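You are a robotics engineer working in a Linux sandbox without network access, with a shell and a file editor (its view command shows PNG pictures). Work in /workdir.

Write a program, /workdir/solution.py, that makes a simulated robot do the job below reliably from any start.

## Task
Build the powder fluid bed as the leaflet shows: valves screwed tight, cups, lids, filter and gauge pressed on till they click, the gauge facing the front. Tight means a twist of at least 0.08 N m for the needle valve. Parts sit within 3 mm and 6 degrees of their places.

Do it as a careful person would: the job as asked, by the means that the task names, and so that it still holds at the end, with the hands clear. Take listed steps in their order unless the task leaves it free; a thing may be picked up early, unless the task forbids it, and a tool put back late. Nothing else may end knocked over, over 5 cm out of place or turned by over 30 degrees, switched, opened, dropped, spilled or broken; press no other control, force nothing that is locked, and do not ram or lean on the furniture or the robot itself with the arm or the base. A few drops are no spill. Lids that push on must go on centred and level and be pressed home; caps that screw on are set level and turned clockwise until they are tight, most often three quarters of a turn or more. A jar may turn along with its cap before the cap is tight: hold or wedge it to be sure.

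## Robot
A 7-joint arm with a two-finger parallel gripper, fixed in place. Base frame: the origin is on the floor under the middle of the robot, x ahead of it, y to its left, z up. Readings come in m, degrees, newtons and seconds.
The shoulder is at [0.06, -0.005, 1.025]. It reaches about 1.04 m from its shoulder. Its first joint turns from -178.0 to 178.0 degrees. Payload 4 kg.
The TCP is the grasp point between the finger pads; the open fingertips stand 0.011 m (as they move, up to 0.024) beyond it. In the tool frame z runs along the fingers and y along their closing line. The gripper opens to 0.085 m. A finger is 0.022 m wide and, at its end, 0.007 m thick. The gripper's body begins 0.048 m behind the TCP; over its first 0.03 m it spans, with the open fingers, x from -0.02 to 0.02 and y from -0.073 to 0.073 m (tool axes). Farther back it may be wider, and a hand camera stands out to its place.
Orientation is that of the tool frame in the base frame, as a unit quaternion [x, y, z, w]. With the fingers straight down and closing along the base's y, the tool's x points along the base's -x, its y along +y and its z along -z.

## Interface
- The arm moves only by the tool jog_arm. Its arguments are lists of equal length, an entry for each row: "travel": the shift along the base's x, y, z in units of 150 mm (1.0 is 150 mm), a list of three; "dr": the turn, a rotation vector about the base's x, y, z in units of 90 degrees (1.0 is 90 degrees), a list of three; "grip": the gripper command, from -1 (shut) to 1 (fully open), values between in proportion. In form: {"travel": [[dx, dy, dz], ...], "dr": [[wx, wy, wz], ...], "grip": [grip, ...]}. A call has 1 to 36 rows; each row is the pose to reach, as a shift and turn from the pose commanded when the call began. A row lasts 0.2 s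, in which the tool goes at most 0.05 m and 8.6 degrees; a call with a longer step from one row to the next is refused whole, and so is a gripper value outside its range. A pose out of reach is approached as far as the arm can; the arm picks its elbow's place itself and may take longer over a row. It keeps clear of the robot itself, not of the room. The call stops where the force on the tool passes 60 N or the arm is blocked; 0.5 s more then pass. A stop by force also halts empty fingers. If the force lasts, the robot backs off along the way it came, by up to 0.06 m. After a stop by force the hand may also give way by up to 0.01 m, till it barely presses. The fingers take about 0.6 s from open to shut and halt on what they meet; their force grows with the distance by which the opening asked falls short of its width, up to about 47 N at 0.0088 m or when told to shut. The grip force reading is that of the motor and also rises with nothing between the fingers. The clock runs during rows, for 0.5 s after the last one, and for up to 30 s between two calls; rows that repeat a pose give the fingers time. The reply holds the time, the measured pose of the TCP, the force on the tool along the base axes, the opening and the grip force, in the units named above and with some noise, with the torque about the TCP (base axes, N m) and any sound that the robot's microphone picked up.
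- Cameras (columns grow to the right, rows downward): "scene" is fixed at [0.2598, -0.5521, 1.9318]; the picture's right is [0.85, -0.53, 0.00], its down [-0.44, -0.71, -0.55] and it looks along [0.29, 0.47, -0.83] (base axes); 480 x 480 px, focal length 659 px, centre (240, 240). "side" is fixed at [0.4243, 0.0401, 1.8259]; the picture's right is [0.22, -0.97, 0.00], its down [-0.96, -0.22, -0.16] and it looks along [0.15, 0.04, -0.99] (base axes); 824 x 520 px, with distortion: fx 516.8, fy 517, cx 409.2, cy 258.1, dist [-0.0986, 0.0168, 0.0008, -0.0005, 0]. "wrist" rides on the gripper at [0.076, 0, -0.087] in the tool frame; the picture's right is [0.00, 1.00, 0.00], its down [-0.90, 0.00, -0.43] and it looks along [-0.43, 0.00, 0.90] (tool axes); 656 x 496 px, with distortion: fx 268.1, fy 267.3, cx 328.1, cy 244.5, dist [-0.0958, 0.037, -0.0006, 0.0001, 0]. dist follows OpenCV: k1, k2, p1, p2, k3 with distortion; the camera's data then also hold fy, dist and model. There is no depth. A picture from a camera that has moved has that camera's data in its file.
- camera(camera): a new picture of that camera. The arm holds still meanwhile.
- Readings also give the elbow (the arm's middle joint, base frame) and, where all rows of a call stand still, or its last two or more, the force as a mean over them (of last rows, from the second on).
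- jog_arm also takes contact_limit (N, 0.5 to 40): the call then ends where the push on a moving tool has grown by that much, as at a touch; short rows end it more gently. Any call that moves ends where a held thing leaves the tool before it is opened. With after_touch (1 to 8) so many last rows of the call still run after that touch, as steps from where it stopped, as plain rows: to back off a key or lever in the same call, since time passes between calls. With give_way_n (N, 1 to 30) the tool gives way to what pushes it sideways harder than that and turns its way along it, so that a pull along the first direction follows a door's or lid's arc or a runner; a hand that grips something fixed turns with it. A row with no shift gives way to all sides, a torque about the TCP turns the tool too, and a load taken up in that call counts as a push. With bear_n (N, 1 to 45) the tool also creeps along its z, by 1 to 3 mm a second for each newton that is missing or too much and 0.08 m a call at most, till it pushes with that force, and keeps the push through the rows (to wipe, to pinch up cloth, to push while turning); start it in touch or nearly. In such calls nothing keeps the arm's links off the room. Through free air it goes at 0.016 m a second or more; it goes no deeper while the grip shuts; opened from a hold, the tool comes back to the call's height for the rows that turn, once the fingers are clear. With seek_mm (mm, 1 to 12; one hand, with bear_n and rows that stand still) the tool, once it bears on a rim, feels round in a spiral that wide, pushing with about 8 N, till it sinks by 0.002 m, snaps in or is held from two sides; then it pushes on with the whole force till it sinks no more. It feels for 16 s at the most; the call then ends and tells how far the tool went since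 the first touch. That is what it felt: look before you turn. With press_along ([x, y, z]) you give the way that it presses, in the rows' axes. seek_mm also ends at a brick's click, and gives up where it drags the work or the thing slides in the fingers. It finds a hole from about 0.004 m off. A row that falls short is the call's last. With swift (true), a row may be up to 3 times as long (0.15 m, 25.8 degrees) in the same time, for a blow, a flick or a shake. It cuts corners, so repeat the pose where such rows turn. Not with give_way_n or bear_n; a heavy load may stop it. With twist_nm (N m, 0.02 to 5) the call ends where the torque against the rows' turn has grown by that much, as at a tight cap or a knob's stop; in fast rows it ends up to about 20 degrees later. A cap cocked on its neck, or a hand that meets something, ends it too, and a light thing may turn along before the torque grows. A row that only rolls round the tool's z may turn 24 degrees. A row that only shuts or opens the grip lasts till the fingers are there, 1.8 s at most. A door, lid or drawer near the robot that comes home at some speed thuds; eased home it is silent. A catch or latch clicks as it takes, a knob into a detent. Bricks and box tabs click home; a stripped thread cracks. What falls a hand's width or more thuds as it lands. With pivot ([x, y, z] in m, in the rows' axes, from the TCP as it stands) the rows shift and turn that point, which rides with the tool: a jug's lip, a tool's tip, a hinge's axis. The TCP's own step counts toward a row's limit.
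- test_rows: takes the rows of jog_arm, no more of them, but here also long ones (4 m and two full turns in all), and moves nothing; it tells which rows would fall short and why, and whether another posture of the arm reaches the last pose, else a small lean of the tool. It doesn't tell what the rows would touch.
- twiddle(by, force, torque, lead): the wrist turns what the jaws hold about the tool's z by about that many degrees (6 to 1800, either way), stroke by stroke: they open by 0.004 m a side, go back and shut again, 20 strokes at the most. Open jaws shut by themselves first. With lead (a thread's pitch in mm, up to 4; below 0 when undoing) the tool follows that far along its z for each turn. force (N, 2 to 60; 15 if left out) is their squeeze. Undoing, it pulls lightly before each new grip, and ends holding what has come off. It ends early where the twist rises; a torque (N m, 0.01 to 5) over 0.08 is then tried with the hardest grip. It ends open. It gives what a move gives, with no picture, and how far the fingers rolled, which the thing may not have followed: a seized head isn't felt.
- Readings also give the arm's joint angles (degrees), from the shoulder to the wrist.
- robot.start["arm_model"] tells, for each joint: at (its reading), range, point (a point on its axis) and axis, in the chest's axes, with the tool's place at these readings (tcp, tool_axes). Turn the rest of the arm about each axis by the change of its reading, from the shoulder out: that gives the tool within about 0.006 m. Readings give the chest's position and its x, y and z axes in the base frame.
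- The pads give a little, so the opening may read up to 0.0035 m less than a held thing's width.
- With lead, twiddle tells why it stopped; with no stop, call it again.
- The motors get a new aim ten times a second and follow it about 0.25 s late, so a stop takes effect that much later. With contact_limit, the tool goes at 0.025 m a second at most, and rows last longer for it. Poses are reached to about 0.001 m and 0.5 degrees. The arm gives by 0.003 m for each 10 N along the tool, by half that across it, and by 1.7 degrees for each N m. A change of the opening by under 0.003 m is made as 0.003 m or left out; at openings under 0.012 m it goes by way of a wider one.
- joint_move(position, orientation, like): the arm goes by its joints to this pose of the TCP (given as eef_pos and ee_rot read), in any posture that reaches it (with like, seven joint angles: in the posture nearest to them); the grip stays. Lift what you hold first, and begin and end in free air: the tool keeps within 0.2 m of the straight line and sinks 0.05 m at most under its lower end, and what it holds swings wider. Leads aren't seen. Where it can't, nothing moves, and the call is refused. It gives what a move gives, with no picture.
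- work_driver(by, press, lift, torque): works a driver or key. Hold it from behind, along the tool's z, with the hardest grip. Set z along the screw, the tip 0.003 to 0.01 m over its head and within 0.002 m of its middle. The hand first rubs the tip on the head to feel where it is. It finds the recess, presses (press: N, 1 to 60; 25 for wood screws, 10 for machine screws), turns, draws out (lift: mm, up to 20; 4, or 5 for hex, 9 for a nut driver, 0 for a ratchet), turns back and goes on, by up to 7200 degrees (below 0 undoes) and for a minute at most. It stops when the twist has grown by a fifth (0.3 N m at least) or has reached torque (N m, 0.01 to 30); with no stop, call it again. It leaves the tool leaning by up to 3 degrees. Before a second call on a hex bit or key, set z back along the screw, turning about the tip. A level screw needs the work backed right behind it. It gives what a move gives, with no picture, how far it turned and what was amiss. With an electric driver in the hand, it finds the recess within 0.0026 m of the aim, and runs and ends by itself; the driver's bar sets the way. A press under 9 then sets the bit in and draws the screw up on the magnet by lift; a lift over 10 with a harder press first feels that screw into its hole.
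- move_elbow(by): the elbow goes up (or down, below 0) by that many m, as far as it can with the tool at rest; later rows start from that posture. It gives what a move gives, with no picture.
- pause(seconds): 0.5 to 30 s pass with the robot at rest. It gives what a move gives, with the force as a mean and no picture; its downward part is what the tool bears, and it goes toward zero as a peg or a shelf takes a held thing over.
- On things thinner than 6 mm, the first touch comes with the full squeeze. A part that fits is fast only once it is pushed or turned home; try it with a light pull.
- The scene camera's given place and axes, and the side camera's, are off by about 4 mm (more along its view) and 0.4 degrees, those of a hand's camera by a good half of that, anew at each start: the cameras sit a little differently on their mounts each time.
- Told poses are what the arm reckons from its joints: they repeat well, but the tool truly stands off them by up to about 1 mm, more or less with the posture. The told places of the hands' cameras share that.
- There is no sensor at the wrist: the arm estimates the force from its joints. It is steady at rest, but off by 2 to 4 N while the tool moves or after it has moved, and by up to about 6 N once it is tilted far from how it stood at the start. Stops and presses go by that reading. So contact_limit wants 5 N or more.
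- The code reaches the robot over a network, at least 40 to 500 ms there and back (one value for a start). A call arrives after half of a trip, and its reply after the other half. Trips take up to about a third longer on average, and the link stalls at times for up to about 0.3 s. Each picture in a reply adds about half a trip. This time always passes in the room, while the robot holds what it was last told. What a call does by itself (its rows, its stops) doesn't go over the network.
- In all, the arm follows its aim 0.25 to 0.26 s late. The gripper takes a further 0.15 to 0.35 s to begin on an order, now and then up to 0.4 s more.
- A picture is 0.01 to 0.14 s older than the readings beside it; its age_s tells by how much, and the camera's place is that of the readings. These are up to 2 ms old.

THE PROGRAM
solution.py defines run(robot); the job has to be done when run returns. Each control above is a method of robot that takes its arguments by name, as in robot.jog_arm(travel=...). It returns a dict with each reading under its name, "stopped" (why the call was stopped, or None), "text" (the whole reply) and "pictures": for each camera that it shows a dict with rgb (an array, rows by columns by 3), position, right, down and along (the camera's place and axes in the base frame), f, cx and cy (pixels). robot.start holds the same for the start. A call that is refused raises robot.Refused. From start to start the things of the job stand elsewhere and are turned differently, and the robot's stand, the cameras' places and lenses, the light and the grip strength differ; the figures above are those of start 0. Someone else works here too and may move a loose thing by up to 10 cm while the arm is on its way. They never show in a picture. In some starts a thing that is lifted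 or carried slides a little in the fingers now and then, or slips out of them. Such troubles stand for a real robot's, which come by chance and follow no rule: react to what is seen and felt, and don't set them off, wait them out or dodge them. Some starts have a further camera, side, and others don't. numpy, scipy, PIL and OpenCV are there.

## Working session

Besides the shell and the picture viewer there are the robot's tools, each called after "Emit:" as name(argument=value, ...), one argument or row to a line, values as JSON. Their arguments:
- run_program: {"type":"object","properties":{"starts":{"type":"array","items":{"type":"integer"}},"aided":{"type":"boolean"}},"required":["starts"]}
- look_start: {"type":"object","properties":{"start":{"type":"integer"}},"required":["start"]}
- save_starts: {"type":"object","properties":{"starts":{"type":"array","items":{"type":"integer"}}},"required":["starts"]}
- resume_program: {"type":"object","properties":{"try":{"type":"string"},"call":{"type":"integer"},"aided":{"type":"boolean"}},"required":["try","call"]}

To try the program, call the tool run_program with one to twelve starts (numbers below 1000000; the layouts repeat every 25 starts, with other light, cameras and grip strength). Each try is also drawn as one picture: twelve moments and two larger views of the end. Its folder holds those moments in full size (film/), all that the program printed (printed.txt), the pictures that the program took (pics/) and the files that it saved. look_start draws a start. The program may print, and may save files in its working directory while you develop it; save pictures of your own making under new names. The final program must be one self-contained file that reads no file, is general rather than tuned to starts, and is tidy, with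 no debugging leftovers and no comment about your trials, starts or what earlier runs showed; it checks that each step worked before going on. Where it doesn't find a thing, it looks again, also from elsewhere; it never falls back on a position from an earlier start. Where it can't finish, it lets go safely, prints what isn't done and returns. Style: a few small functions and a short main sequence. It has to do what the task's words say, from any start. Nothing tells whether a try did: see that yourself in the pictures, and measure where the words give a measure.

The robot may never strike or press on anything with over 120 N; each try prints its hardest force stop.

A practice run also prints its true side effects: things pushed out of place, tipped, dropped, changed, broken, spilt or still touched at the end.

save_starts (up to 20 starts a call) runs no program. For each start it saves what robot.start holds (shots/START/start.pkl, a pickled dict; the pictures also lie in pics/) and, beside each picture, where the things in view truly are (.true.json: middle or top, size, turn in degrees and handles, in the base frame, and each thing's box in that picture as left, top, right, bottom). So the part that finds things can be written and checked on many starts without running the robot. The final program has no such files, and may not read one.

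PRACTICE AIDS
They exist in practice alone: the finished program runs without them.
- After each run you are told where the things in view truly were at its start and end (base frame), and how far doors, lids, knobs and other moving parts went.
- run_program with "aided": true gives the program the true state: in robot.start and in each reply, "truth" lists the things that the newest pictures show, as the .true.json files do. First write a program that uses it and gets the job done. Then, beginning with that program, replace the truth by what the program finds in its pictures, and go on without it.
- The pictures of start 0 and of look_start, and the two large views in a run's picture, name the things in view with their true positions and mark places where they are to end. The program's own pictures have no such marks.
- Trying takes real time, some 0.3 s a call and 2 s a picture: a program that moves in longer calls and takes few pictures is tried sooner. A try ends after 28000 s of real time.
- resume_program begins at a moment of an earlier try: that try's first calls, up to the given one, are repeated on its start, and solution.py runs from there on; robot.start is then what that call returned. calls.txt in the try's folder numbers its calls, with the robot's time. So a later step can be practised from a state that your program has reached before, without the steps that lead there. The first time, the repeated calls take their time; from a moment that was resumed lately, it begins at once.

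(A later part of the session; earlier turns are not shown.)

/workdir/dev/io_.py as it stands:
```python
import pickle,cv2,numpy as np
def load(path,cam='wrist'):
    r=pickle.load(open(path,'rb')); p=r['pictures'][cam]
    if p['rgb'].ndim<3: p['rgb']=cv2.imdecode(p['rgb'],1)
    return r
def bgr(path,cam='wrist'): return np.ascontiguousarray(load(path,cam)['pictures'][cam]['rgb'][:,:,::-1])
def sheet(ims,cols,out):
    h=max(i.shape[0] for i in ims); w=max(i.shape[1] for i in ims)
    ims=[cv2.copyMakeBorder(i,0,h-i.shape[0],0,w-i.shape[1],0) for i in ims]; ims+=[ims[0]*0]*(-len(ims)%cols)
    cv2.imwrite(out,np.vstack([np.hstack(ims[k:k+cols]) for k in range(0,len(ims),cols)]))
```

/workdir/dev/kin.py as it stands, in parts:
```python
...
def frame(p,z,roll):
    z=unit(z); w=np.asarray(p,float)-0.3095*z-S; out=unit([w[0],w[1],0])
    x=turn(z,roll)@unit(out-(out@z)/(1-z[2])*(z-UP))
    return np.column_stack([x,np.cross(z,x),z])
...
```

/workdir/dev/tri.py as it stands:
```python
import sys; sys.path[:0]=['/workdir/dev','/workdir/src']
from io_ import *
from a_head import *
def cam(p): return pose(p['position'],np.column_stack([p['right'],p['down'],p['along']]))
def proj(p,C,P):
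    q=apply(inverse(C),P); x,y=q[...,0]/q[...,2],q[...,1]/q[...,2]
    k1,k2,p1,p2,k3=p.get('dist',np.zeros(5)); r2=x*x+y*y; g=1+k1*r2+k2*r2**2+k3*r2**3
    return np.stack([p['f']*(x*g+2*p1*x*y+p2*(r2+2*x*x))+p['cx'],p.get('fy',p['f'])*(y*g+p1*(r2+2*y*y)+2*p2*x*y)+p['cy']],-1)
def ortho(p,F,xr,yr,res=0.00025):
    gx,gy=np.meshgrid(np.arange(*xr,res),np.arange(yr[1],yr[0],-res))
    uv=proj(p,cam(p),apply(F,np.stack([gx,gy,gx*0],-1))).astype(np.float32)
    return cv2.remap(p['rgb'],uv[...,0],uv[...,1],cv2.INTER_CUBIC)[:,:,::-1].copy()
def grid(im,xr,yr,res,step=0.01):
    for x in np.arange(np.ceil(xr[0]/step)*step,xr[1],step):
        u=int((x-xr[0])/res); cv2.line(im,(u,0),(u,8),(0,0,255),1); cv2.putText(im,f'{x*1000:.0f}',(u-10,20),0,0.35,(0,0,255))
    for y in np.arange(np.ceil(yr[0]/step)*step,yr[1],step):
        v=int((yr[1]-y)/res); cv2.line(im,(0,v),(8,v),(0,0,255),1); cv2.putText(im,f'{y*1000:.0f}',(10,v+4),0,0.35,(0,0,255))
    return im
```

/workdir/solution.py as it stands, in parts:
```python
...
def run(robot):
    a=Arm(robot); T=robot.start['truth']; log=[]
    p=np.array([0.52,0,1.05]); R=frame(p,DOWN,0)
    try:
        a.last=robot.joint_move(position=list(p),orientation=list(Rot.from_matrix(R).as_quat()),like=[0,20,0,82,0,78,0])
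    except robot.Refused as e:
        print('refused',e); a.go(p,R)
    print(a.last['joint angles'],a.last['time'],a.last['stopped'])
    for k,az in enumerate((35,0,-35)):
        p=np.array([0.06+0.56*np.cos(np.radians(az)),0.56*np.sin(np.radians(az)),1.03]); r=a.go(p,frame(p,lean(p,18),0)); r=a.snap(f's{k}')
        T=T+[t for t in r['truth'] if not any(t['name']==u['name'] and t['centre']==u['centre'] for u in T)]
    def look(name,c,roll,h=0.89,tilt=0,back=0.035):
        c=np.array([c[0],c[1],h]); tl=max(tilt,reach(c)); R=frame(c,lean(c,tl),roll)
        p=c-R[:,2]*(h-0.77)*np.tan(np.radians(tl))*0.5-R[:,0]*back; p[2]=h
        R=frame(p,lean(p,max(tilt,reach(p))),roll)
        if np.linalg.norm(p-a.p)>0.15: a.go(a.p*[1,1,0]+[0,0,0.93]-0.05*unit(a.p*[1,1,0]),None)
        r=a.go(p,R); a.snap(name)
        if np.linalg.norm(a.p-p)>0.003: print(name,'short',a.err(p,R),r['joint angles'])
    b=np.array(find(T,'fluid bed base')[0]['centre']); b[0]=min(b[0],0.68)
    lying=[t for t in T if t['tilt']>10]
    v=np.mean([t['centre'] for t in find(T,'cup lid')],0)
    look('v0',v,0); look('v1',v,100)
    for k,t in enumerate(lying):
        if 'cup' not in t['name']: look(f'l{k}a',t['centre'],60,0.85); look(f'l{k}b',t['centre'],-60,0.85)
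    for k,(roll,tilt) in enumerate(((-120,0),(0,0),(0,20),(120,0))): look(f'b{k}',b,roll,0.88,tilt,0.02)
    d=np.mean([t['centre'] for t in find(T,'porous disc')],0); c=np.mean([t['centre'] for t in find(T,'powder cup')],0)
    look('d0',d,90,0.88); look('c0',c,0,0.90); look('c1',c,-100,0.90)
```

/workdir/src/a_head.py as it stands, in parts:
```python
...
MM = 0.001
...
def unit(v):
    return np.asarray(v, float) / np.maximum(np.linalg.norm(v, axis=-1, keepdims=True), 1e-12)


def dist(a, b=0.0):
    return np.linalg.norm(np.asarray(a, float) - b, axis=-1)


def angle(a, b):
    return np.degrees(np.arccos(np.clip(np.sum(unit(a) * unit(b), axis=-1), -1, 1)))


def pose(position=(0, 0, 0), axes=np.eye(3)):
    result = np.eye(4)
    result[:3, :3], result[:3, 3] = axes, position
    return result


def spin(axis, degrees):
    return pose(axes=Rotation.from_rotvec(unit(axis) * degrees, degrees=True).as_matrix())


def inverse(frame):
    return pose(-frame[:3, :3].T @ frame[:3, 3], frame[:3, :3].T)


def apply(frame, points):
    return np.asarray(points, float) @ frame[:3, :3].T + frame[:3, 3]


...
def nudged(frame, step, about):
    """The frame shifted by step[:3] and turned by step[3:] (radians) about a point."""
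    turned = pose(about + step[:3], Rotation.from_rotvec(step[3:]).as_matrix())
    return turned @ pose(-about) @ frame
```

```bash
cd /workdir && cat > src/b_shapes.py <<'EOF'


# ---------------------------------------------------------------- shapes

class Round:
    """A solid of revolution. Its profile runs from the bottom round the outside to the top,
    as (radius, height, colour) in mm; a colour is that of the band that ends at its point."""
    CELL, MARGIN = 0.25 * MM, 16 * MM

    def __init__(self, profile, frame=np.eye(4)):
        self.frame, self.back = frame, inverse(frame)
        self.corners = np.array([point[:2] for point in profile], float) * MM
        self.colours = [point[2] for point in profile[1:]]
        self.normals = unit(np.diff(self.corners, axis=0)[:, ::-1] * [1, -1])
        self.table = self._tabulate()

    def _tabulate(self):
        self.low = np.array([0, self.corners[:, 1].min() - self.MARGIN])
        high = self.corners.max(0) + self.MARGIN
        grid = np.stack(np.meshgrid(*(np.arange(a, b, self.CELL) for a, b in zip(self.low, high)),
                                    indexing="ij"), -1)
        gap, inside = np.inf, False
        for a, b in zip(self.corners, self.corners[1:]):
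            share = np.clip((grid - a) @ (b - a) / dist(b, a) ** 2, 0, 1)
            gap = np.minimum(gap, dist(grid, a + share[..., None] * (b - a)))
            if a[1] != b[1]:
                crossing = a[0] + (grid[..., 1] - a[1]) * (b[0] - a[0]) / (b[1] - a[1])
                inside ^= ((a[1] > grid[..., 1]) != (b[1] > grid[..., 1])) & (grid[..., 0] < crossing)
        return np.where(inside, -gap, gap)

    def distance(self, points):
        local = apply(self.back, points)
        cell = np.stack([np.hypot(local[..., 0], local[..., 1]), local[..., 2] - self.low[1]]) / self.CELL
        row, column = (np.clip(c + 0.5, 0, n - 1).astype(int) for c, n in zip(cell, self.table.shape))
        beyond = np.maximum(np.hypot(cell[0] - row, cell[1] - column) - 1, 0) * self.CELL
        return self.table[row, column] + beyond

    def _at(self, radius, height, turn):
        """Vectors with these radial and axial parts at these angles, in the shape's axes."""
        parts = np.broadcast_arrays(radius * np.cos(turn), radius * np.sin(turn), height)
        return np.stack(parts, -1) @ self.frame[:3, :3].T

    def skin(self, spacing):
        """Yields points, normals and colour for each band."""
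        for a, b, normal, colour in zip(self.corners, self.corners[1:], self.normals, self.colours):
            rings = max(1, round(dist(a, b) / spacing))
            for k in range(rings):
                spot = a + (b - a) * (k + 0.5) / rings
                count = max(3, round(2 * np.pi * spot[0] * dist(a, b) / rings / spacing ** 2))
                turn = np.arange(count) * 2 * np.pi / count + k
                yield self._at(*spot, turn) + self.frame[:3, 3], self._at(*normal, turn), colour

    def outline(self, eye, spacing):
        """Yields the edges that face the eye: points, tangents, and for either side of them
        a direction into the surface and its colour (None where the surface turns away)."""
        local = apply(self.back, eye)
        origin = self.frame[:3, 3]
        for k, (corner, normal, colour) in enumerate(zip(self.corners, self.normals, self.colours)):
            along = self.corners[k + 1] - corner
            if corner[0] > 0 and k > 0:
                count = max(8, round(2 * np.pi * corner[0] / spacing))
                turn = np.arange(count) * 2 * np.pi / count
                points = self._at(*corner, turn) + origin
                before, after = (np.sum(self._at(*n, turn) * unit(eye - points), -1) > 0.03
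                                 for n in (self.normals[k - 1], normal))
                convex = self.normals[k - 1] @ along < 0
                crease = self.colours[k - 1] != colour or self.normals[k - 1] @ normal < 0.6
                rows = ((before & after & crease, along, colour, self.colours[k - 1]),
                        (after & ~before & convex, along, colour, None),
                        (before & ~after & convex, self.corners[k - 1] - corner, self.colours[k - 1], None))
                for chosen, inward, inner, outer in rows:
                    if chosen.any():
                        at = turn[chosen]
                        yield points[chosen], self._at(1, 0, at + np.pi / 2), self._at(*unit(inward), at), inner, outer
            if normal[0] > 0.1:
                cosine = (normal @ corner - normal[1] * local[2]) / (normal[0] * np.hypot(*local[:2]) + 1e-9)
                count = round(dist(along) / spacing)
                if abs(cosine) < 1 and count:
                    spots = corner + along * ((np.arange(count) + 0.5) / count)[:, None]
                    for side in (-1, 1):
                        turn = np.full(count, np.arctan2(local[1], local[0]) + side * np.arccos(cosine))
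                        yield (self._at(*spots.T, turn) + origin, self._at(*unit(along), turn),
                               self._at(-1, 0, turn), colour, None)


class Block:
    """An upright box between two corners, given in mm. Its colour is that of its top."""

    def __init__(self, low, high, colour=None):
        self.low, self.high, self.colour = np.array(low) * MM, np.array(high) * MM, colour

    def distance(self, points):
        over = np.maximum(self.low - points, points - self.high)
        return dist(np.maximum(over, 0)) + np.minimum(over.max(-1), 0)

    def skin(self, spacing):
        ticks = [np.linspace(a, b, 2 + int((b - a) / spacing)) for a, b in zip(self.low, self.high)]
        grid = np.stack(np.meshgrid(*ticks), -1).reshape(-1, 3)
        for axis, (end, sign) in itertools.product(range(3), ((self.low, -1), (self.high, 1))):
            points = grid[np.isclose(grid[:, axis], end[axis])]
            yield points, np.tile(sign * np.eye(3)[axis], (len(points), 1)), self.colour

    def outline(self, eye, spacing):
        for axis, (end, sign) in itertools.product(range(2), ((self.low, 1), (self.high, -1))):
            ticks = np.arange(self.low[1 - axis] + spacing, self.high[1 - axis], 3 * spacing)
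            points = np.tile(self.high, (len(ticks), 1))
            points[:, axis], points[:, 1 - axis] = end[axis], ticks
            tangent, inward = (np.tile(v, (len(ticks), 1)) for v in (np.eye(3)[1 - axis], sign * np.eye(3)[axis]))
            if self.colour and len(ticks):
                yield points, tangent, inward, self.colour, None


class Shape:
    """A rigid thing made of solids, in a frame of its own."""

    def __init__(self, *solids, spacing=2.5 * MM):
        self.solids, self.spacing = solids, spacing
        bands = [band for solid in solids for band in solid.skin(spacing)]
        points, normals = (np.vstack([band[k] for band in bands]) for k in range(2))
        colours = np.concatenate([[band[2]] * len(band[0]) for band in bands])
        bare = self.distance(points + MM * normals) > 0.3 * MM
        self.points, self.normals, self.colours = points[bare], normals[bare], colours[bare]
        self.middle = (self.points.min(0) + self.points.max(0)) / 2
        self.radius = dist(self.points, self.middle).max() + MM

    def distance(self, points):
        return np.min([solid.distance(points) for solid in self.solids], axis=0)

    def hides(self, points, eye):
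        """Which of the points this shape hides from the eye (both in the shape's frame)."""
        rays, hidden = unit(eye - points), np.zeros(len(points), bool)
        depth, alive = np.full(len(points), 0.8 * MM), np.arange(len(points))
        while len(alive):
            gap = self.distance(points[alive] + depth[alive, None] * rays[alive])
            hidden[alive] = gap < -0.3 * MM
            depth[alive] += np.maximum(gap, 1.2 * MM)
            limit = np.minimum(dist(points[alive], self.middle) + self.radius, dist(points[alive], eye) - 25 * MM)
            alive = alive[~hidden[alive] & (depth[alive] < limit)]
        return hidden

    def outline(self, eye):
        edges = [edge for solid in self.solids for edge in solid.outline(eye, self.spacing)]
        arrays = [np.vstack([edge[k] for edge in edges]) for k in range(3)]
        arrays += [np.concatenate([[edge[k]] * len(edge[0]) for edge in edges]) for k in (3, 4)]
        seen = ~self.hides(arrays[0], eye)
        return [array[seen] for array in arrays]
EOF
cat > dev/crop.py <<'EOF'
import sys,glob; sys.path[:0]=['/workdir/dev']
from tri import *
Q,B=pickle.load(open('/workdir/dev/ba.pkl','rb'))
def fixed(f):
    r=load('/workdir/runs/'+f+'.pkl'); p=dict(r['pictures']['wrist']); s=int(f.split('start')[1].split('/')[0]); q=Q[s]
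    C=cam(p)@pose(q[3:6],Rotation.from_rotvec(q[6:]).as_matrix()); p['position']=C[:3,3]; p['right'],p['down'],p['along']=C[:3,:3].T
    return p,r
EOF
python3 - <<'EOF'
import sys; sys.path[:0]=['/workdir/dev']
from crop import *
ims=[]
def face(f,c,h=0.045,res=0.00019):
    p,r=fixed(f); z=unit(p['position']-np.array(c)); x=unit(np.cross(Z,z)); F=pose(c,np.column_stack([x,np.cross(z,x),z]))
    print(f,'elev',90-angle(z,Z)); xr=yr=(-h,h)
    ims.append(grid(ortho(p,F,xr,yr,res),xr,yr,res))
face('006_start6/l0b',[0.48,-0.316,0.765],0.025,0.000105)
face('006_start6/l1b',[0.606,-0.223,0.766]);face('006_start4/l0a',[0.796,-0.261,0.75])
face('006_start23/c0',[0.705,0.259,0.777],0.055,0.00023);face('006_start23/d0',[0.705,0.259,0.777],0.055,0.00023);face('006_start1/c1',[0.598,0.279,0.777],0.055,0.00023)
face('005_start0/c15',[0.672,0.457,0.824],0.035,0.00015);face('005_start0/t14',[0.758,-0.216,0.787])
face('004_start0/b07',[0.66,0.07,0.775],0.06,0.00025)
face('006_start1/c0',[0.598,0.279,0.777],0.055,0.00023);face('006_start23/v0',[0.705,0.259,0.777],0.055,0.00023);face('006_start2/b1',[0.644,-0.297,0.765],0.055,0.00023)
sheet(ims,4,'v/a.png')
EOF
```

```text
006_start6/l0b elev 76.31314086010497
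006_start6/l1b elev 75.81300815476695
006_start4/l0a elev 80.08611867795622
006_start23/c0 elev 66.53098345918409
006_start23/d0 elev 59.35007620490366
006_start1/c1 elev 77.85745739853192
005_start0/c15 elev 86.67686975214247
005_start0/t14 elev 42.10418456302362
004_start0/b07 elev 71.17485014002573
006_start1/c0 elev 67.12388821844823
006_start23/v0 elev 20.971208393528244
006_start2/b1 elev 36.17475123500189
```

View /workdir/v/a.png

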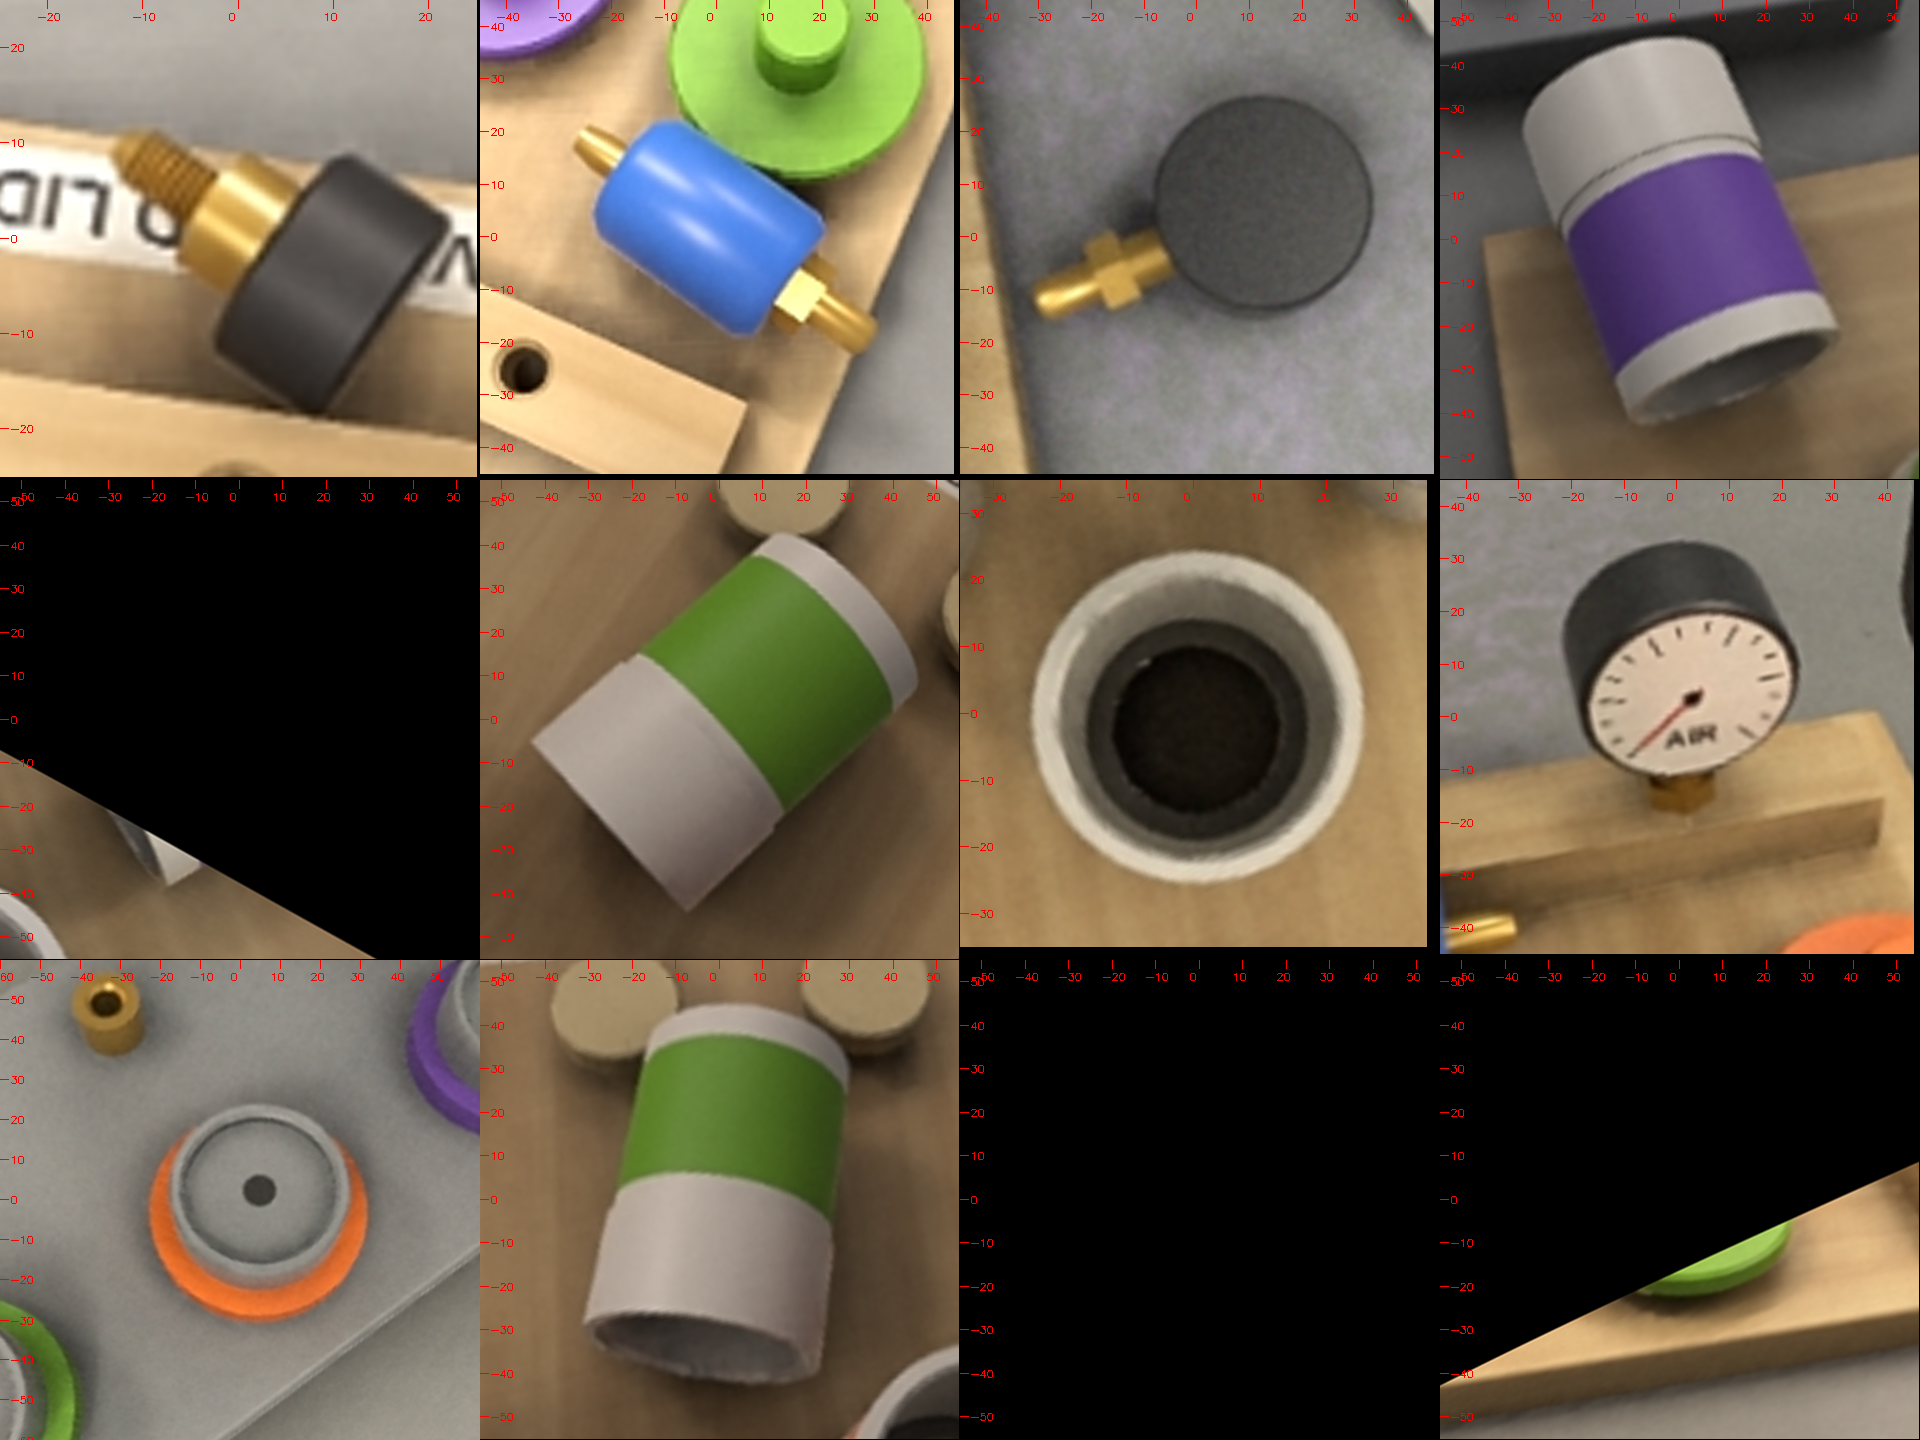

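```bash
cd /workdir && python3 - <<'EOF'
s=open('src/b_shapes.py').read()
s=s.replace('''    def hides(self, points, eye):
        """Which of the points this shape hides from the eye (both in the shape's frame)."""''','''    def hides(self, points, eye, margin=-0.3 * MM):
        """Which of the points this shape hides from the eye (both in the shape's frame)."""''').replace("hidden[alive] = gap < -0.3 * MM","hidden[alive] = gap < margin")
open('src/b_shapes.py','w').write(s)
EOF
cat > dev/hand0.py <<'EOF'
def fingertip(opening):
    """How far the fingertips stand beyond the TCP."""
    return np.sqrt(0.0575 ** 2 - (opening / 2 - 0.0055) ** 2) - 0.0330


@lru_cache(maxsize=None)
def hand_shape(opening_mm):
    half, tip = opening_mm / 2, fingertip(opening_mm * MM) / MM
    finger = [((-11, half, tip - 37.5), (11, half + 7.3, tip)),
              ((-8, half + 4, tip - 40), (8, half + 11, tip - 10)),
              ((-8, half + 4, tip - 44), (8, half + 15, tip - 26)),
              ((-18, half + 2, tip - 60), (18, half + 16, tip - 38)),
              ((-14, half + 2, tip - 60), (14, half + 32, tip - 44))]
    mirrored = [((a, -e, c), (d, -b, f)) for (a, b, c), (d, e, f) in finger]
    body = [((-20, -73, -100), (20, 73, -49)), ((-37, -38, -145), (37, 38, -72)),
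            ((-62, -20, -135), (-30, 20, -88)), ((60, -18, -122), (106, 18, -76)),
            ((30, -50, -178), (88, 50, -140)), ((-46, -46, -330), (46, 46, -145))]
    return Shape(*(Block(*corners) for corners in finger + mirrored + body), spacing=6 * MM)
EOF
cat > dev/prof.py <<'EOF'
import sys,glob; sys.path[:0]=['/workdir/dev']
from crop import *
exec(open('/workdir/src/b_shapes.py').read()); exec(open('/workdir/dev/hand0.py').read())
def edges(p,r,shape,F,reach):
    C=cam(p); pts,tan,inw,ci,co=shape.outline(apply(inverse(F),C[:3,3])); W=apply(F,pts)
    tool=pose(r['last']['eef_pos'],Rotation.from_quat(r['last']['ee_rot']).as_matrix())
    uv=proj(p,C,W); ok=(uv>8).all(1)&(uv<[648,488]).all(1)&(angle(W-C[:3,3],C[:3,2])<58)
    ok&=~hand_shape(85).hides(apply(inverse(tool),W),apply(inverse(tool),C[:3,3]),2*MM)
    pts,tan,W,uv=pts[ok],tan[ok],W[ok],uv[ok]
    if len(pts)<5: return None
    t=unit(proj(p,C,apply(F,pts+tan*1e-4))-uv); n=t[:,::-1]*[1,-1]
    s=np.arange(-reach-1,reach+1.01,0.25); img=p['rgb'].astype(np.float32)
    prof=sum(cv2.remap(img,*(uv[:,None]+s[:,None]*n[:,None]+k*t[:,None]).astype(np.float32).transpose(2,0,1),cv2.INTER_CUBIC) for k in (-1,0,1))/3
    g=dist(prof[:,4:]-prof[:,:-4]); s=s[2:-2]; pk=(g[:,1:-1]>=g[:,:-2])&(g[:,1:-1]>g[:,2:])
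    sc=pk*np.sqrt(g[:,1:-1])*np.exp(-.5*(s[1:-1]/(reach*.6))**2); j=sc.argmax(1)+1; i=np.arange(len(j))
    a,b,c=g[i,j-1],g[i,j],g[i,j+1]; off=s[j]+0.125*(a-c)/np.minimum(a-2*b+c,-1e-6); good=(sc.max(1)>0)&(b>7)
    return pts[good],n[good],(uv+off[:,None]*n)[good],np.minimum(b[good]/25,1)
def measure(name,make,x0,inst,sig=1.0,show=None):
    """make(x)->list of (profile,frame); inst: list of (frame, sigma6, [files])"""
    x=np.array(x0,float); Fs=[i[0] for i in inst]; P=[[fixed(f) for f in i[2]] for i in inst]; F0=list(Fs); D=np.zeros((len(inst),6))
    for reach,free in ((6,0),(4,0),(3,1),(2.5,1),(2,1),(2,1)):
        sh=Shape(*(Round(*a) for a in make(x)),spacing=1.2*MM); obs=[]
        for k,F in enumerate(Fs):
            for p,r in P[k]:
                e=edges(p,r,sh,F,reach)
                if e is None: continue
                pts=e[0]; best=np.full(len(pts),9.); ident=np.zeros((len(pts),4))
                for si,so in enumerate(sh.solids):
                    l=apply(so.back,pts); rh=np.stack([np.hypot(l[:,0],l[:,1]),l[:,2]],1)
                    for j,(a,b) in enumerate(zip(so.corners,so.corners[1:])):
                        sha=np.clip((rh-a)@(b-a)/dist(a,b)**2,0,1); d=dist(rh,a+sha[:,None]*(b-a)); m=d<best; best[m]=d[m]
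                        ident[m]=np.stack([sha*0+si,sha*0+j,sha,np.arctan2(l[:,1],l[:,0])],1)[m]
                obs.append((k,p,ident,e))
        def res(v):
            sol=make(v[:len(x)]); C=[np.array([q[:2] for q in a[0]],float)*MM for a in sol]; off=np.cumsum([0]+[len(c) for c in C]); C=np.vstack(C); Fr=np.array([a[1] for a in sol]); out=[]; Dv=v[len(x):].reshape(-1,6)
            for k,p,idn,e in obs:
                si=idn[:,0].astype(int); j=off[si]+idn[:,1].astype(int); rh=C[j]+(C[j+1]-C[j])*idn[:,2:3]
                l=np.stack([rh[:,0]*np.cos(idn[:,3]),rh[:,0]*np.sin(idn[:,3]),rh[:,1],rh[:,0]*0+1],1); l=np.einsum('nij,nj->ni',Fr[si],l)[:,:3]
                F=nudged(F0[k],Dv[k]*[MM,MM,MM,.01745,.01745,.01745],apply(F0[k],sh.middle))
                out.append(np.sum((proj(p,cam(p),apply(F,l))-e[2])*e[1],1)*e[3])
            return np.concatenate(out+[(v[:len(x)]-x0)/np.array(sig)*(0.5 if free else 300)]+[Dv[k]/np.array(inst[k][1])*1.0 for k in range(len(inst))])
        s=least_squares(res,np.r_[x,D.ravel()],loss='soft_l1',f_scale=0.4,max_nfev=12); x=s.x[:len(x)]; D=s.x[len(x):].reshape(-1,6)
        Fs=[nudged(F0[k],D[k]*[MM,MM,MM,.01745,.01745,.01745],apply(F0[k],sh.middle)) for k in range(len(inst))]
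    print(name,x.round(2).tolist(),'med',np.median(abs(s.fun)).round(3)); print('  mean|D|',abs(D).mean(0).round(2),'meanD',D.mean(0).round(2))
    ims=[]
    for k,p,idn,e in obs[:: max(1,len(obs)//4)][:4]:
        uv=proj(p,cam(p),apply(Fs[k],e[0])); c=np.median(uv,0); h=min(np.abs(uv-c).max()+6,show or 999); z=230/h
        im=cv2.warpAffine(p['rgb'][:,:,::-1],np.array([[z,0,230-z*c[0]],[0,z,230-z*c[1]]]),(460,460),flags=cv2.INTER_CUBIC)
        for q in (uv-c)*z+230: cv2.circle(im,tuple(int(a) for a in q),1,(0,0,255),-1)
        ims.append(im)
    return ims
I=np.eye(4)
def pr(*a): return [(r,h,str(k)) for k,(r,h) in enumerate(a)]
def up(name,size,files,zs=1.0):
    out=[]
    for s in (1,2,4,6,16,23):
        T=[t for k in range(3) for t in load(f'runs/006_start{s}/s{k}.pkl')['truth'] if t['name']==name and t['tilt']<2]; T=list({tuple(t['centre']):t for t in T}.values())
        for t in T[:1]: out.append((pose([*t['centre'][:2],t['foot_top_z'][0]])@spin(Z,t['yaw']),[2,2,zs,.2,.2,1],[f'006_start{s}/{f}' for f in files]))
    return out
def lie(c,yaw,half,files,roll=0): return (pose(c)@spin(Z,yaw)@spin(X,90)@spin(Z,roll)@pose([0,0,-half*MM]),[2,2,.4,3,3,3],files)
if __name__=='__main__':
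    ims=[]
    def base(x):
        sock=lambda u:(pr((0,x[0]),(x[1],x[0]),(x[1],x[2]),(x[3],x[2]),(x[3],x[4]-x[17]),(x[3]-x[17],x[4]),(x[5],x[4]),(x[5],x[6]),(x[7],x[6]),(0,x[6])),pose([u*MM,30*MM,0]))
        port=lambda u,v:(pr((0,x[0]),(x[8],x[0]),(x[8],x[9]),(x[10],x[9]),(x[11],x[12]),(x[11],28),(0,28)),pose([u*MM,v*MM,0]))
        return [sock(u) for u in (-56,30,116)]+[port(u,x[13]) for u in (-56,30,116)]+[port(x[14],x[15]),port(x[14],x[16])]
    ims+=measure('base',base,[24,26.5,30,21.5,50,17.8,46,3.8,8.3,40,5.2,3.9,38,-41,-130,-36,35,0.6],[(pose([B[s][0]+Q[s][0],B[s][1]+Q[s][1],.74])@spin(Z,B[s][2]+Q[s][2]*57.3)@pose([.0005,.0005,0]),[2,2,.3,.1,.1,1],[f'006_start{s}/b{k}' for k in range(4)]) for s in (1,2,4,6,16,23)],show=70)
    ims+=measure('lid',lambda x:[(pr((0,0),(19.5,0),(19.5,x[0]),(x[1],x[0]),(x[1],x[2]),(x[3],x[2]),(x[3],x[4]),(0,x[4])),I)],[9,26,13,9,27],up('cup lid',0,['v0','v1'],.1))
    ims+=measure('cup',lambda x:[(pr((x[0],0),(x[1],0),(x[1],x[2]),(x[3],x[2]),(x[3],x[4]),(x[3],x[5]),(x[3],x[6]),(x[7],x[6]),(x[7],x[8]),(x[9],x[8]),(x[9],24),(x[0],24),(x[0],0)),I)],[22,25.5,27,24.5,30,64,72,20.3,27,16],up('powder cup',0,['c0','c1','d0'],.1)+[lie([0.598,0.279,0.777],-178+90,36,['006_start1/c0','006_start1/c1']),lie([0.705,0.259,0.777],100+90,36,['006_start23/c0','006_start23/c1'])])
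    sheet(ims,4,'v/a.png')
EOF
time python3 dev/prof.py
```

```text
base [28.85, 27.28, 38.42, 20.67, 54.8, 18.6, 52.0, 3.81, 9.03, 42.99, 5.09, 4.31, 41.31, -40.76, -129.7, -35.64, 35.07, 0.07] med 0.259
  mean|D| [0.06 0.11 5.52 0.21 0.11 0.06] meanD [ 0.02 -0.09 -5.52  0.21  0.    0.06]
lid [8.66, 26.16, 8.71, 8.59, 23.42] med 0.294
  mean|D| [0.94 0.78 0.14 0.24 0.18 0.  ] meanD [-0.45  0.26  0.11  0.15 -0.05 -0.  ]
cup [22.0, 25.25, 30.83, 24.87, 29.95, 64.72, 72.66, 20.98, 26.37, 15.32] med 0.324
  mean|D| [0.66 0.92 1.12 0.52 0.18 0.61] meanD [ 0.08 -0.1  -1.12  0.04 -0.07  0.54]
real	0m54.886s
user	1m12.853s
sys	0m0.596s
```

View /workdir/v/a.png

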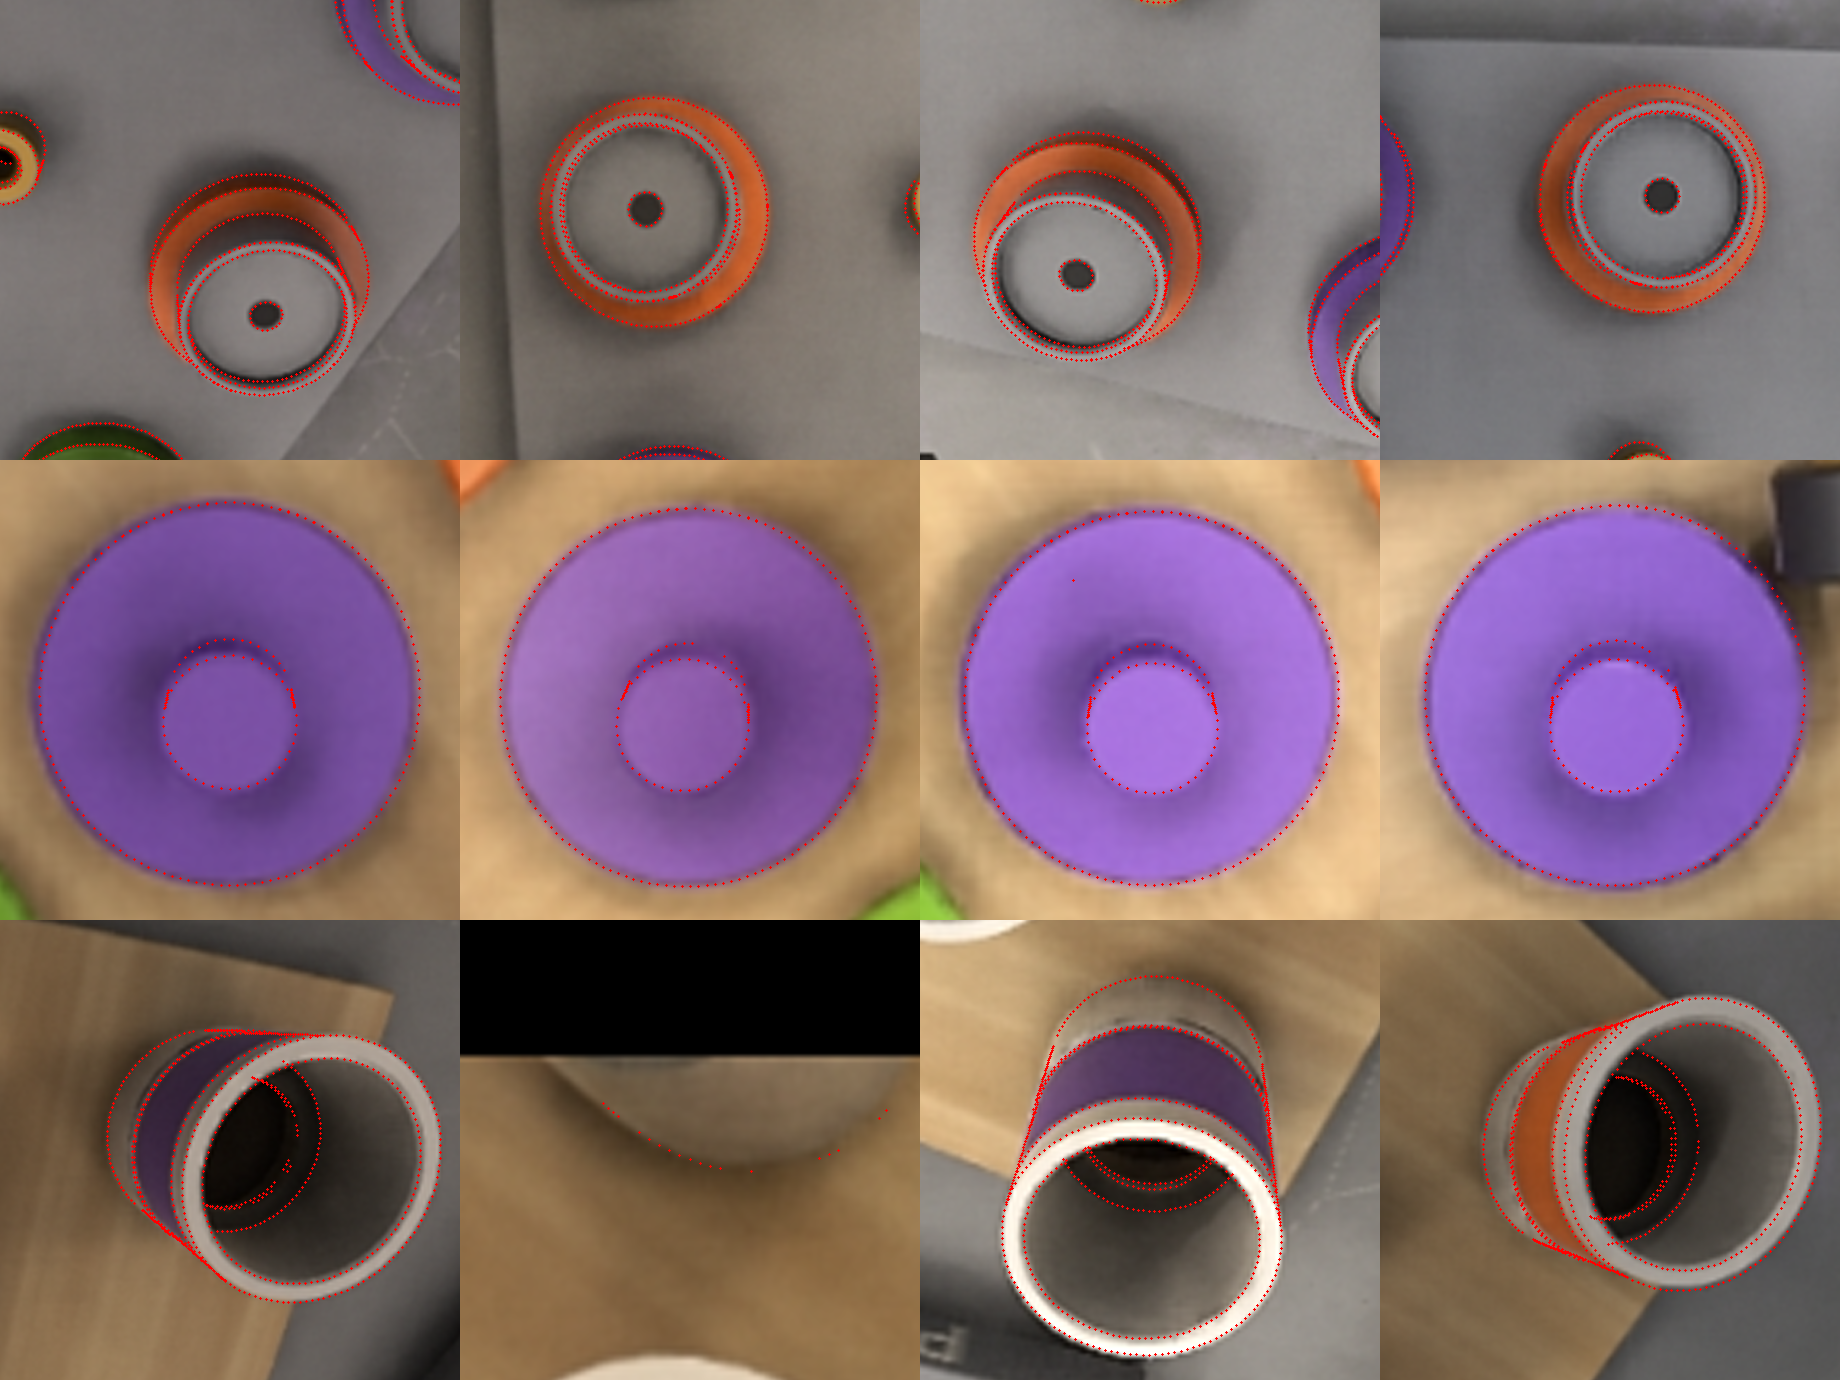

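```bash
cd /workdir && python3 - <<'EOF'
s=open('dev/prof.py').read()
s=s.replace("out.append(np.sum((proj(p,cam(p),apply(F,l))-e[2])*e[1],1)*e[3])","d=np.sum((proj(p,cam(p),apply(F,l))-e[2])*e[1],1); out.append(0.3*e[3]*d/(1+(d/0.6)**2)**0.25)")
s=s.replace(",loss='soft_l1',f_scale=0.4","")
s=s.replace("    tool=pose(r['last']['eef_pos'],Rotation.from_quat(r['last']['ee_rot']).as_matrix())\n","    tool=C@inverse(pose([.076,0,-.087],np.array([[0,1,0],[-.902,0,-.431],[-.431,0,.902]]).T))\n")
s=s[:s.index("if __name__")]+'''if __name__=='__main__':
    ims=[]
    S0=['003_start0/tray2','003_start0/tray3']+[f'005_start0/t{k}' for k in range(10,15)]
    def at(c,yaw=0,files=S0): return (pose(c)@spin(Z,yaw),[2,2,.05,.1,.1,1],files)
    def base(x):
        sock=lambda u:(pr((0,x[0]),(x[1],x[0]),(x[1],x[2]),(x[3],x[2]),(x[3],x[4]),(x[5],x[4]),(x[17],x[6]),(x[7],x[6]),(0,x[6])),pose([u*MM,30*MM,0]))
        port=lambda u,v:(pr((0,x[0]),(x[8],x[0]),(x[8],x[9]),(x[10],x[9]),(x[11],x[12]),(x[11],28),(0,28)),pose([u*MM,v*MM,0]))
        return [sock(u) for u in (-56,30,116)]+[port(u,x[13]) for u in (-56,30,116)]+[port(x[14],x[15]),port(x[14],x[16])]
    ims+=measure('base',base,[24,27,33,21,50,18.3,46,3.8,9,38,5.2,3.9,36.5,-41,-130,-36,35,17.8],[(pose([B[s][0]+Q[s][0],B[s][1]+Q[s][1],.74])@spin(Z,B[s][2]+Q[s][2]*57.3)@pose([.0005,.0005,0]),[2,2,.02,.03,.03,1],[f'006_start{s}/b{k}' for k in range(4)] if s else [f'004_start0/b0{k}' for k in range(10)]) for s in (0,1,2,4,6,16,23)],show=70)[:0]
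    ims+=measure('lid',lambda x:[(pr((0,0),(19.5,0),(19.5,x[0]),(x[1],x[0]),(x[1],x[2]),(x[3],x[2]),(x[3],x[4]),(0,x[4])),I)],[7,26,11,9,27],[at([0.659,-0.124,.752]),at([0.673,-0.188,.752]),at([0.704,-0.252,.752])])[:3]
    ims+=measure('disc',lambda x:[(pr((0,x[2]),(x[0],x[2]),(x[0],x[1]),(0,x[1])),I)],[17,10,0],up('porous disc',0,['c0','c1','d0'],.05))[:1]
    valve=lambda x:[(pr((0,0),(x[0],0),(x[1],x[2]),(x[1],x[3]),(x[4],x[3]),(x[4],x[5]),(x[6],x[5]),(x[6],x[7]),(0,x[7])),I)]
    ims+=measure('valve',valve,[2.5,3.5,1.5,12,6.5,20,12.8,34],[at([0.592,-0.144,.755]),at([0.604,-0.203,.755]),lie([0.48,-0.316,0.765],-17+180,17,['006_start6/l0a','006_start6/l0b','006_start6/l1a']),lie([0.603,-0.172,0.765],-13+180,17,['006_start16/l0a','006_start16/l0b'])][::-1])
    filt=lambda x:[(pr((0,0),(x[0],0),(x[1],x[2]),(x[1],x[3]),(x[4],x[3]),(x[4],x[5]),(x[6]-1.5,x[5]),(x[6],x[5]+1.5),(x[6],x[7]-1.5),(x[6]-1.5,x[7]),(x[8],x[7]),(x[9],x[10]),(0,x[10])),I)]
    ims+=measure('filter',filt,[2.8,3.8,1.5,12,6.3,17,14,55,3.8,2.6,67],[lie([0.717,-0.153,0.766],-168+180,33.5,S0),lie([0.606,-0.223,0.766],177+180,33.5,['006_start6/l1a','006_start6/l1b']),lie([0.733,-0.208,0.766],174+180,33.5,['006_start23/l2a','006_start23/l2b'])])
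    gauge=lambda x:[(pr((0,0),(x[0],0),(x[1],x[2]),(x[1],x[3]),(x[4],x[3]),(x[4],x[5]),(x[6],x[5]),(x[6],27),(0,27)),I),(pr((0,-x[9]),(x[8],-x[9]),(x[8],x[9]),(x[10],x[9]),(0,x[9])),pose([0,0,x[7]*MM])@spin(X,90))]
    g1=(pose([0.723,-0.284,0.762])@spin(Z,102)@spin(X,-90)@pose([0,0,-.0325]),[2,2,.2,1,1,3],['006_start23/l1a','006_start23/l1b','006_start23/l2b'])
    g2=(pose([0.796,-0.261,0.75])@spin(Z,87)@spin(X,90)@pose([0,0,-.0325]),[2,2,.2,1,1,3],['006_start4/l0a','006_start4/l0b'])
    ims+=measure('gauge',gauge,[2.8,3.8,1.5,12,6.3,17,4.5,45,20,10,18.3],[g1,g2,at([0.758,-0.216,.755],-78,S0[2:])])
    sheet(ims,4,'v/a.png')
'''
open('dev/prof.py','w').write(s)
EOF
time python3 dev/prof.py; python3 -c "
import cv2; i=cv2.imread('/workdir/v/a.png'); cv2.imwrite('/workdir/v/a.png',cv2.resize(i,None,fx=.7,fy=.7,interpolation=cv2.INTER_AREA))"
```

```text
base [23.39, 27.28, 33.0, 20.66, 49.3, 18.62, 45.01, 3.83, 9.04, 37.49, 5.14, 4.29, 35.87, -40.75, -129.76, -35.71, 35.05, 18.58] med 0.073
  mean|D| [0.05 0.08 0.   0.01 0.   0.04] meanD [ 0.02 -0.05 -0.    0.01 -0.    0.04]
lid [10.22, 25.83, 11.35, 8.58, 25.98] med 0.105
  mean|D| [1.05 0.93 0.   0.01 0.   0.  ] meanD [-1.05 -0.82  0.    0.01 -0.    0.  ]
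disc [16.66, 10.15, 1.4] med 0.089
  mean|D| [0.77 0.9  0.   0.   0.   0.  ] meanD [-0.63  0.24  0.    0.    0.   -0.  ]
valve [1.61, 3.32, 2.47, 12.12, 6.88, 20.41, 12.61, 34.11] med 0.111
  mean|D| [1.08 0.85 0.09 0.21 0.06 0.12] meanD [-1.08  0.17  0.02  0.21 -0.06  0.12]
filter [2.66, 3.55, 0.39, 12.03, 6.92, 18.0, 13.74, 55.48, 2.24, 1.51, 67.57] med 0.105
  mean|D| [0.44 0.76 0.06 0.11 0.01 1.07] meanD [-0.37 -0.02 -0.03 -0.11  0.01  1.07]
gauge [2.55, 2.75, 0.35, 11.63, 6.48, 17.55, 4.8, 45.03, 19.8, 9.86, 18.28] med 0.081
  mean|D| [0.37 0.5  0.02 0.21 0.03 0.88] meanD [ 0.23 -0.47  0.02  0.21  0.01  0.21]
real	1m41.190s
user	2m13.059s
sys	0m3.660s
```

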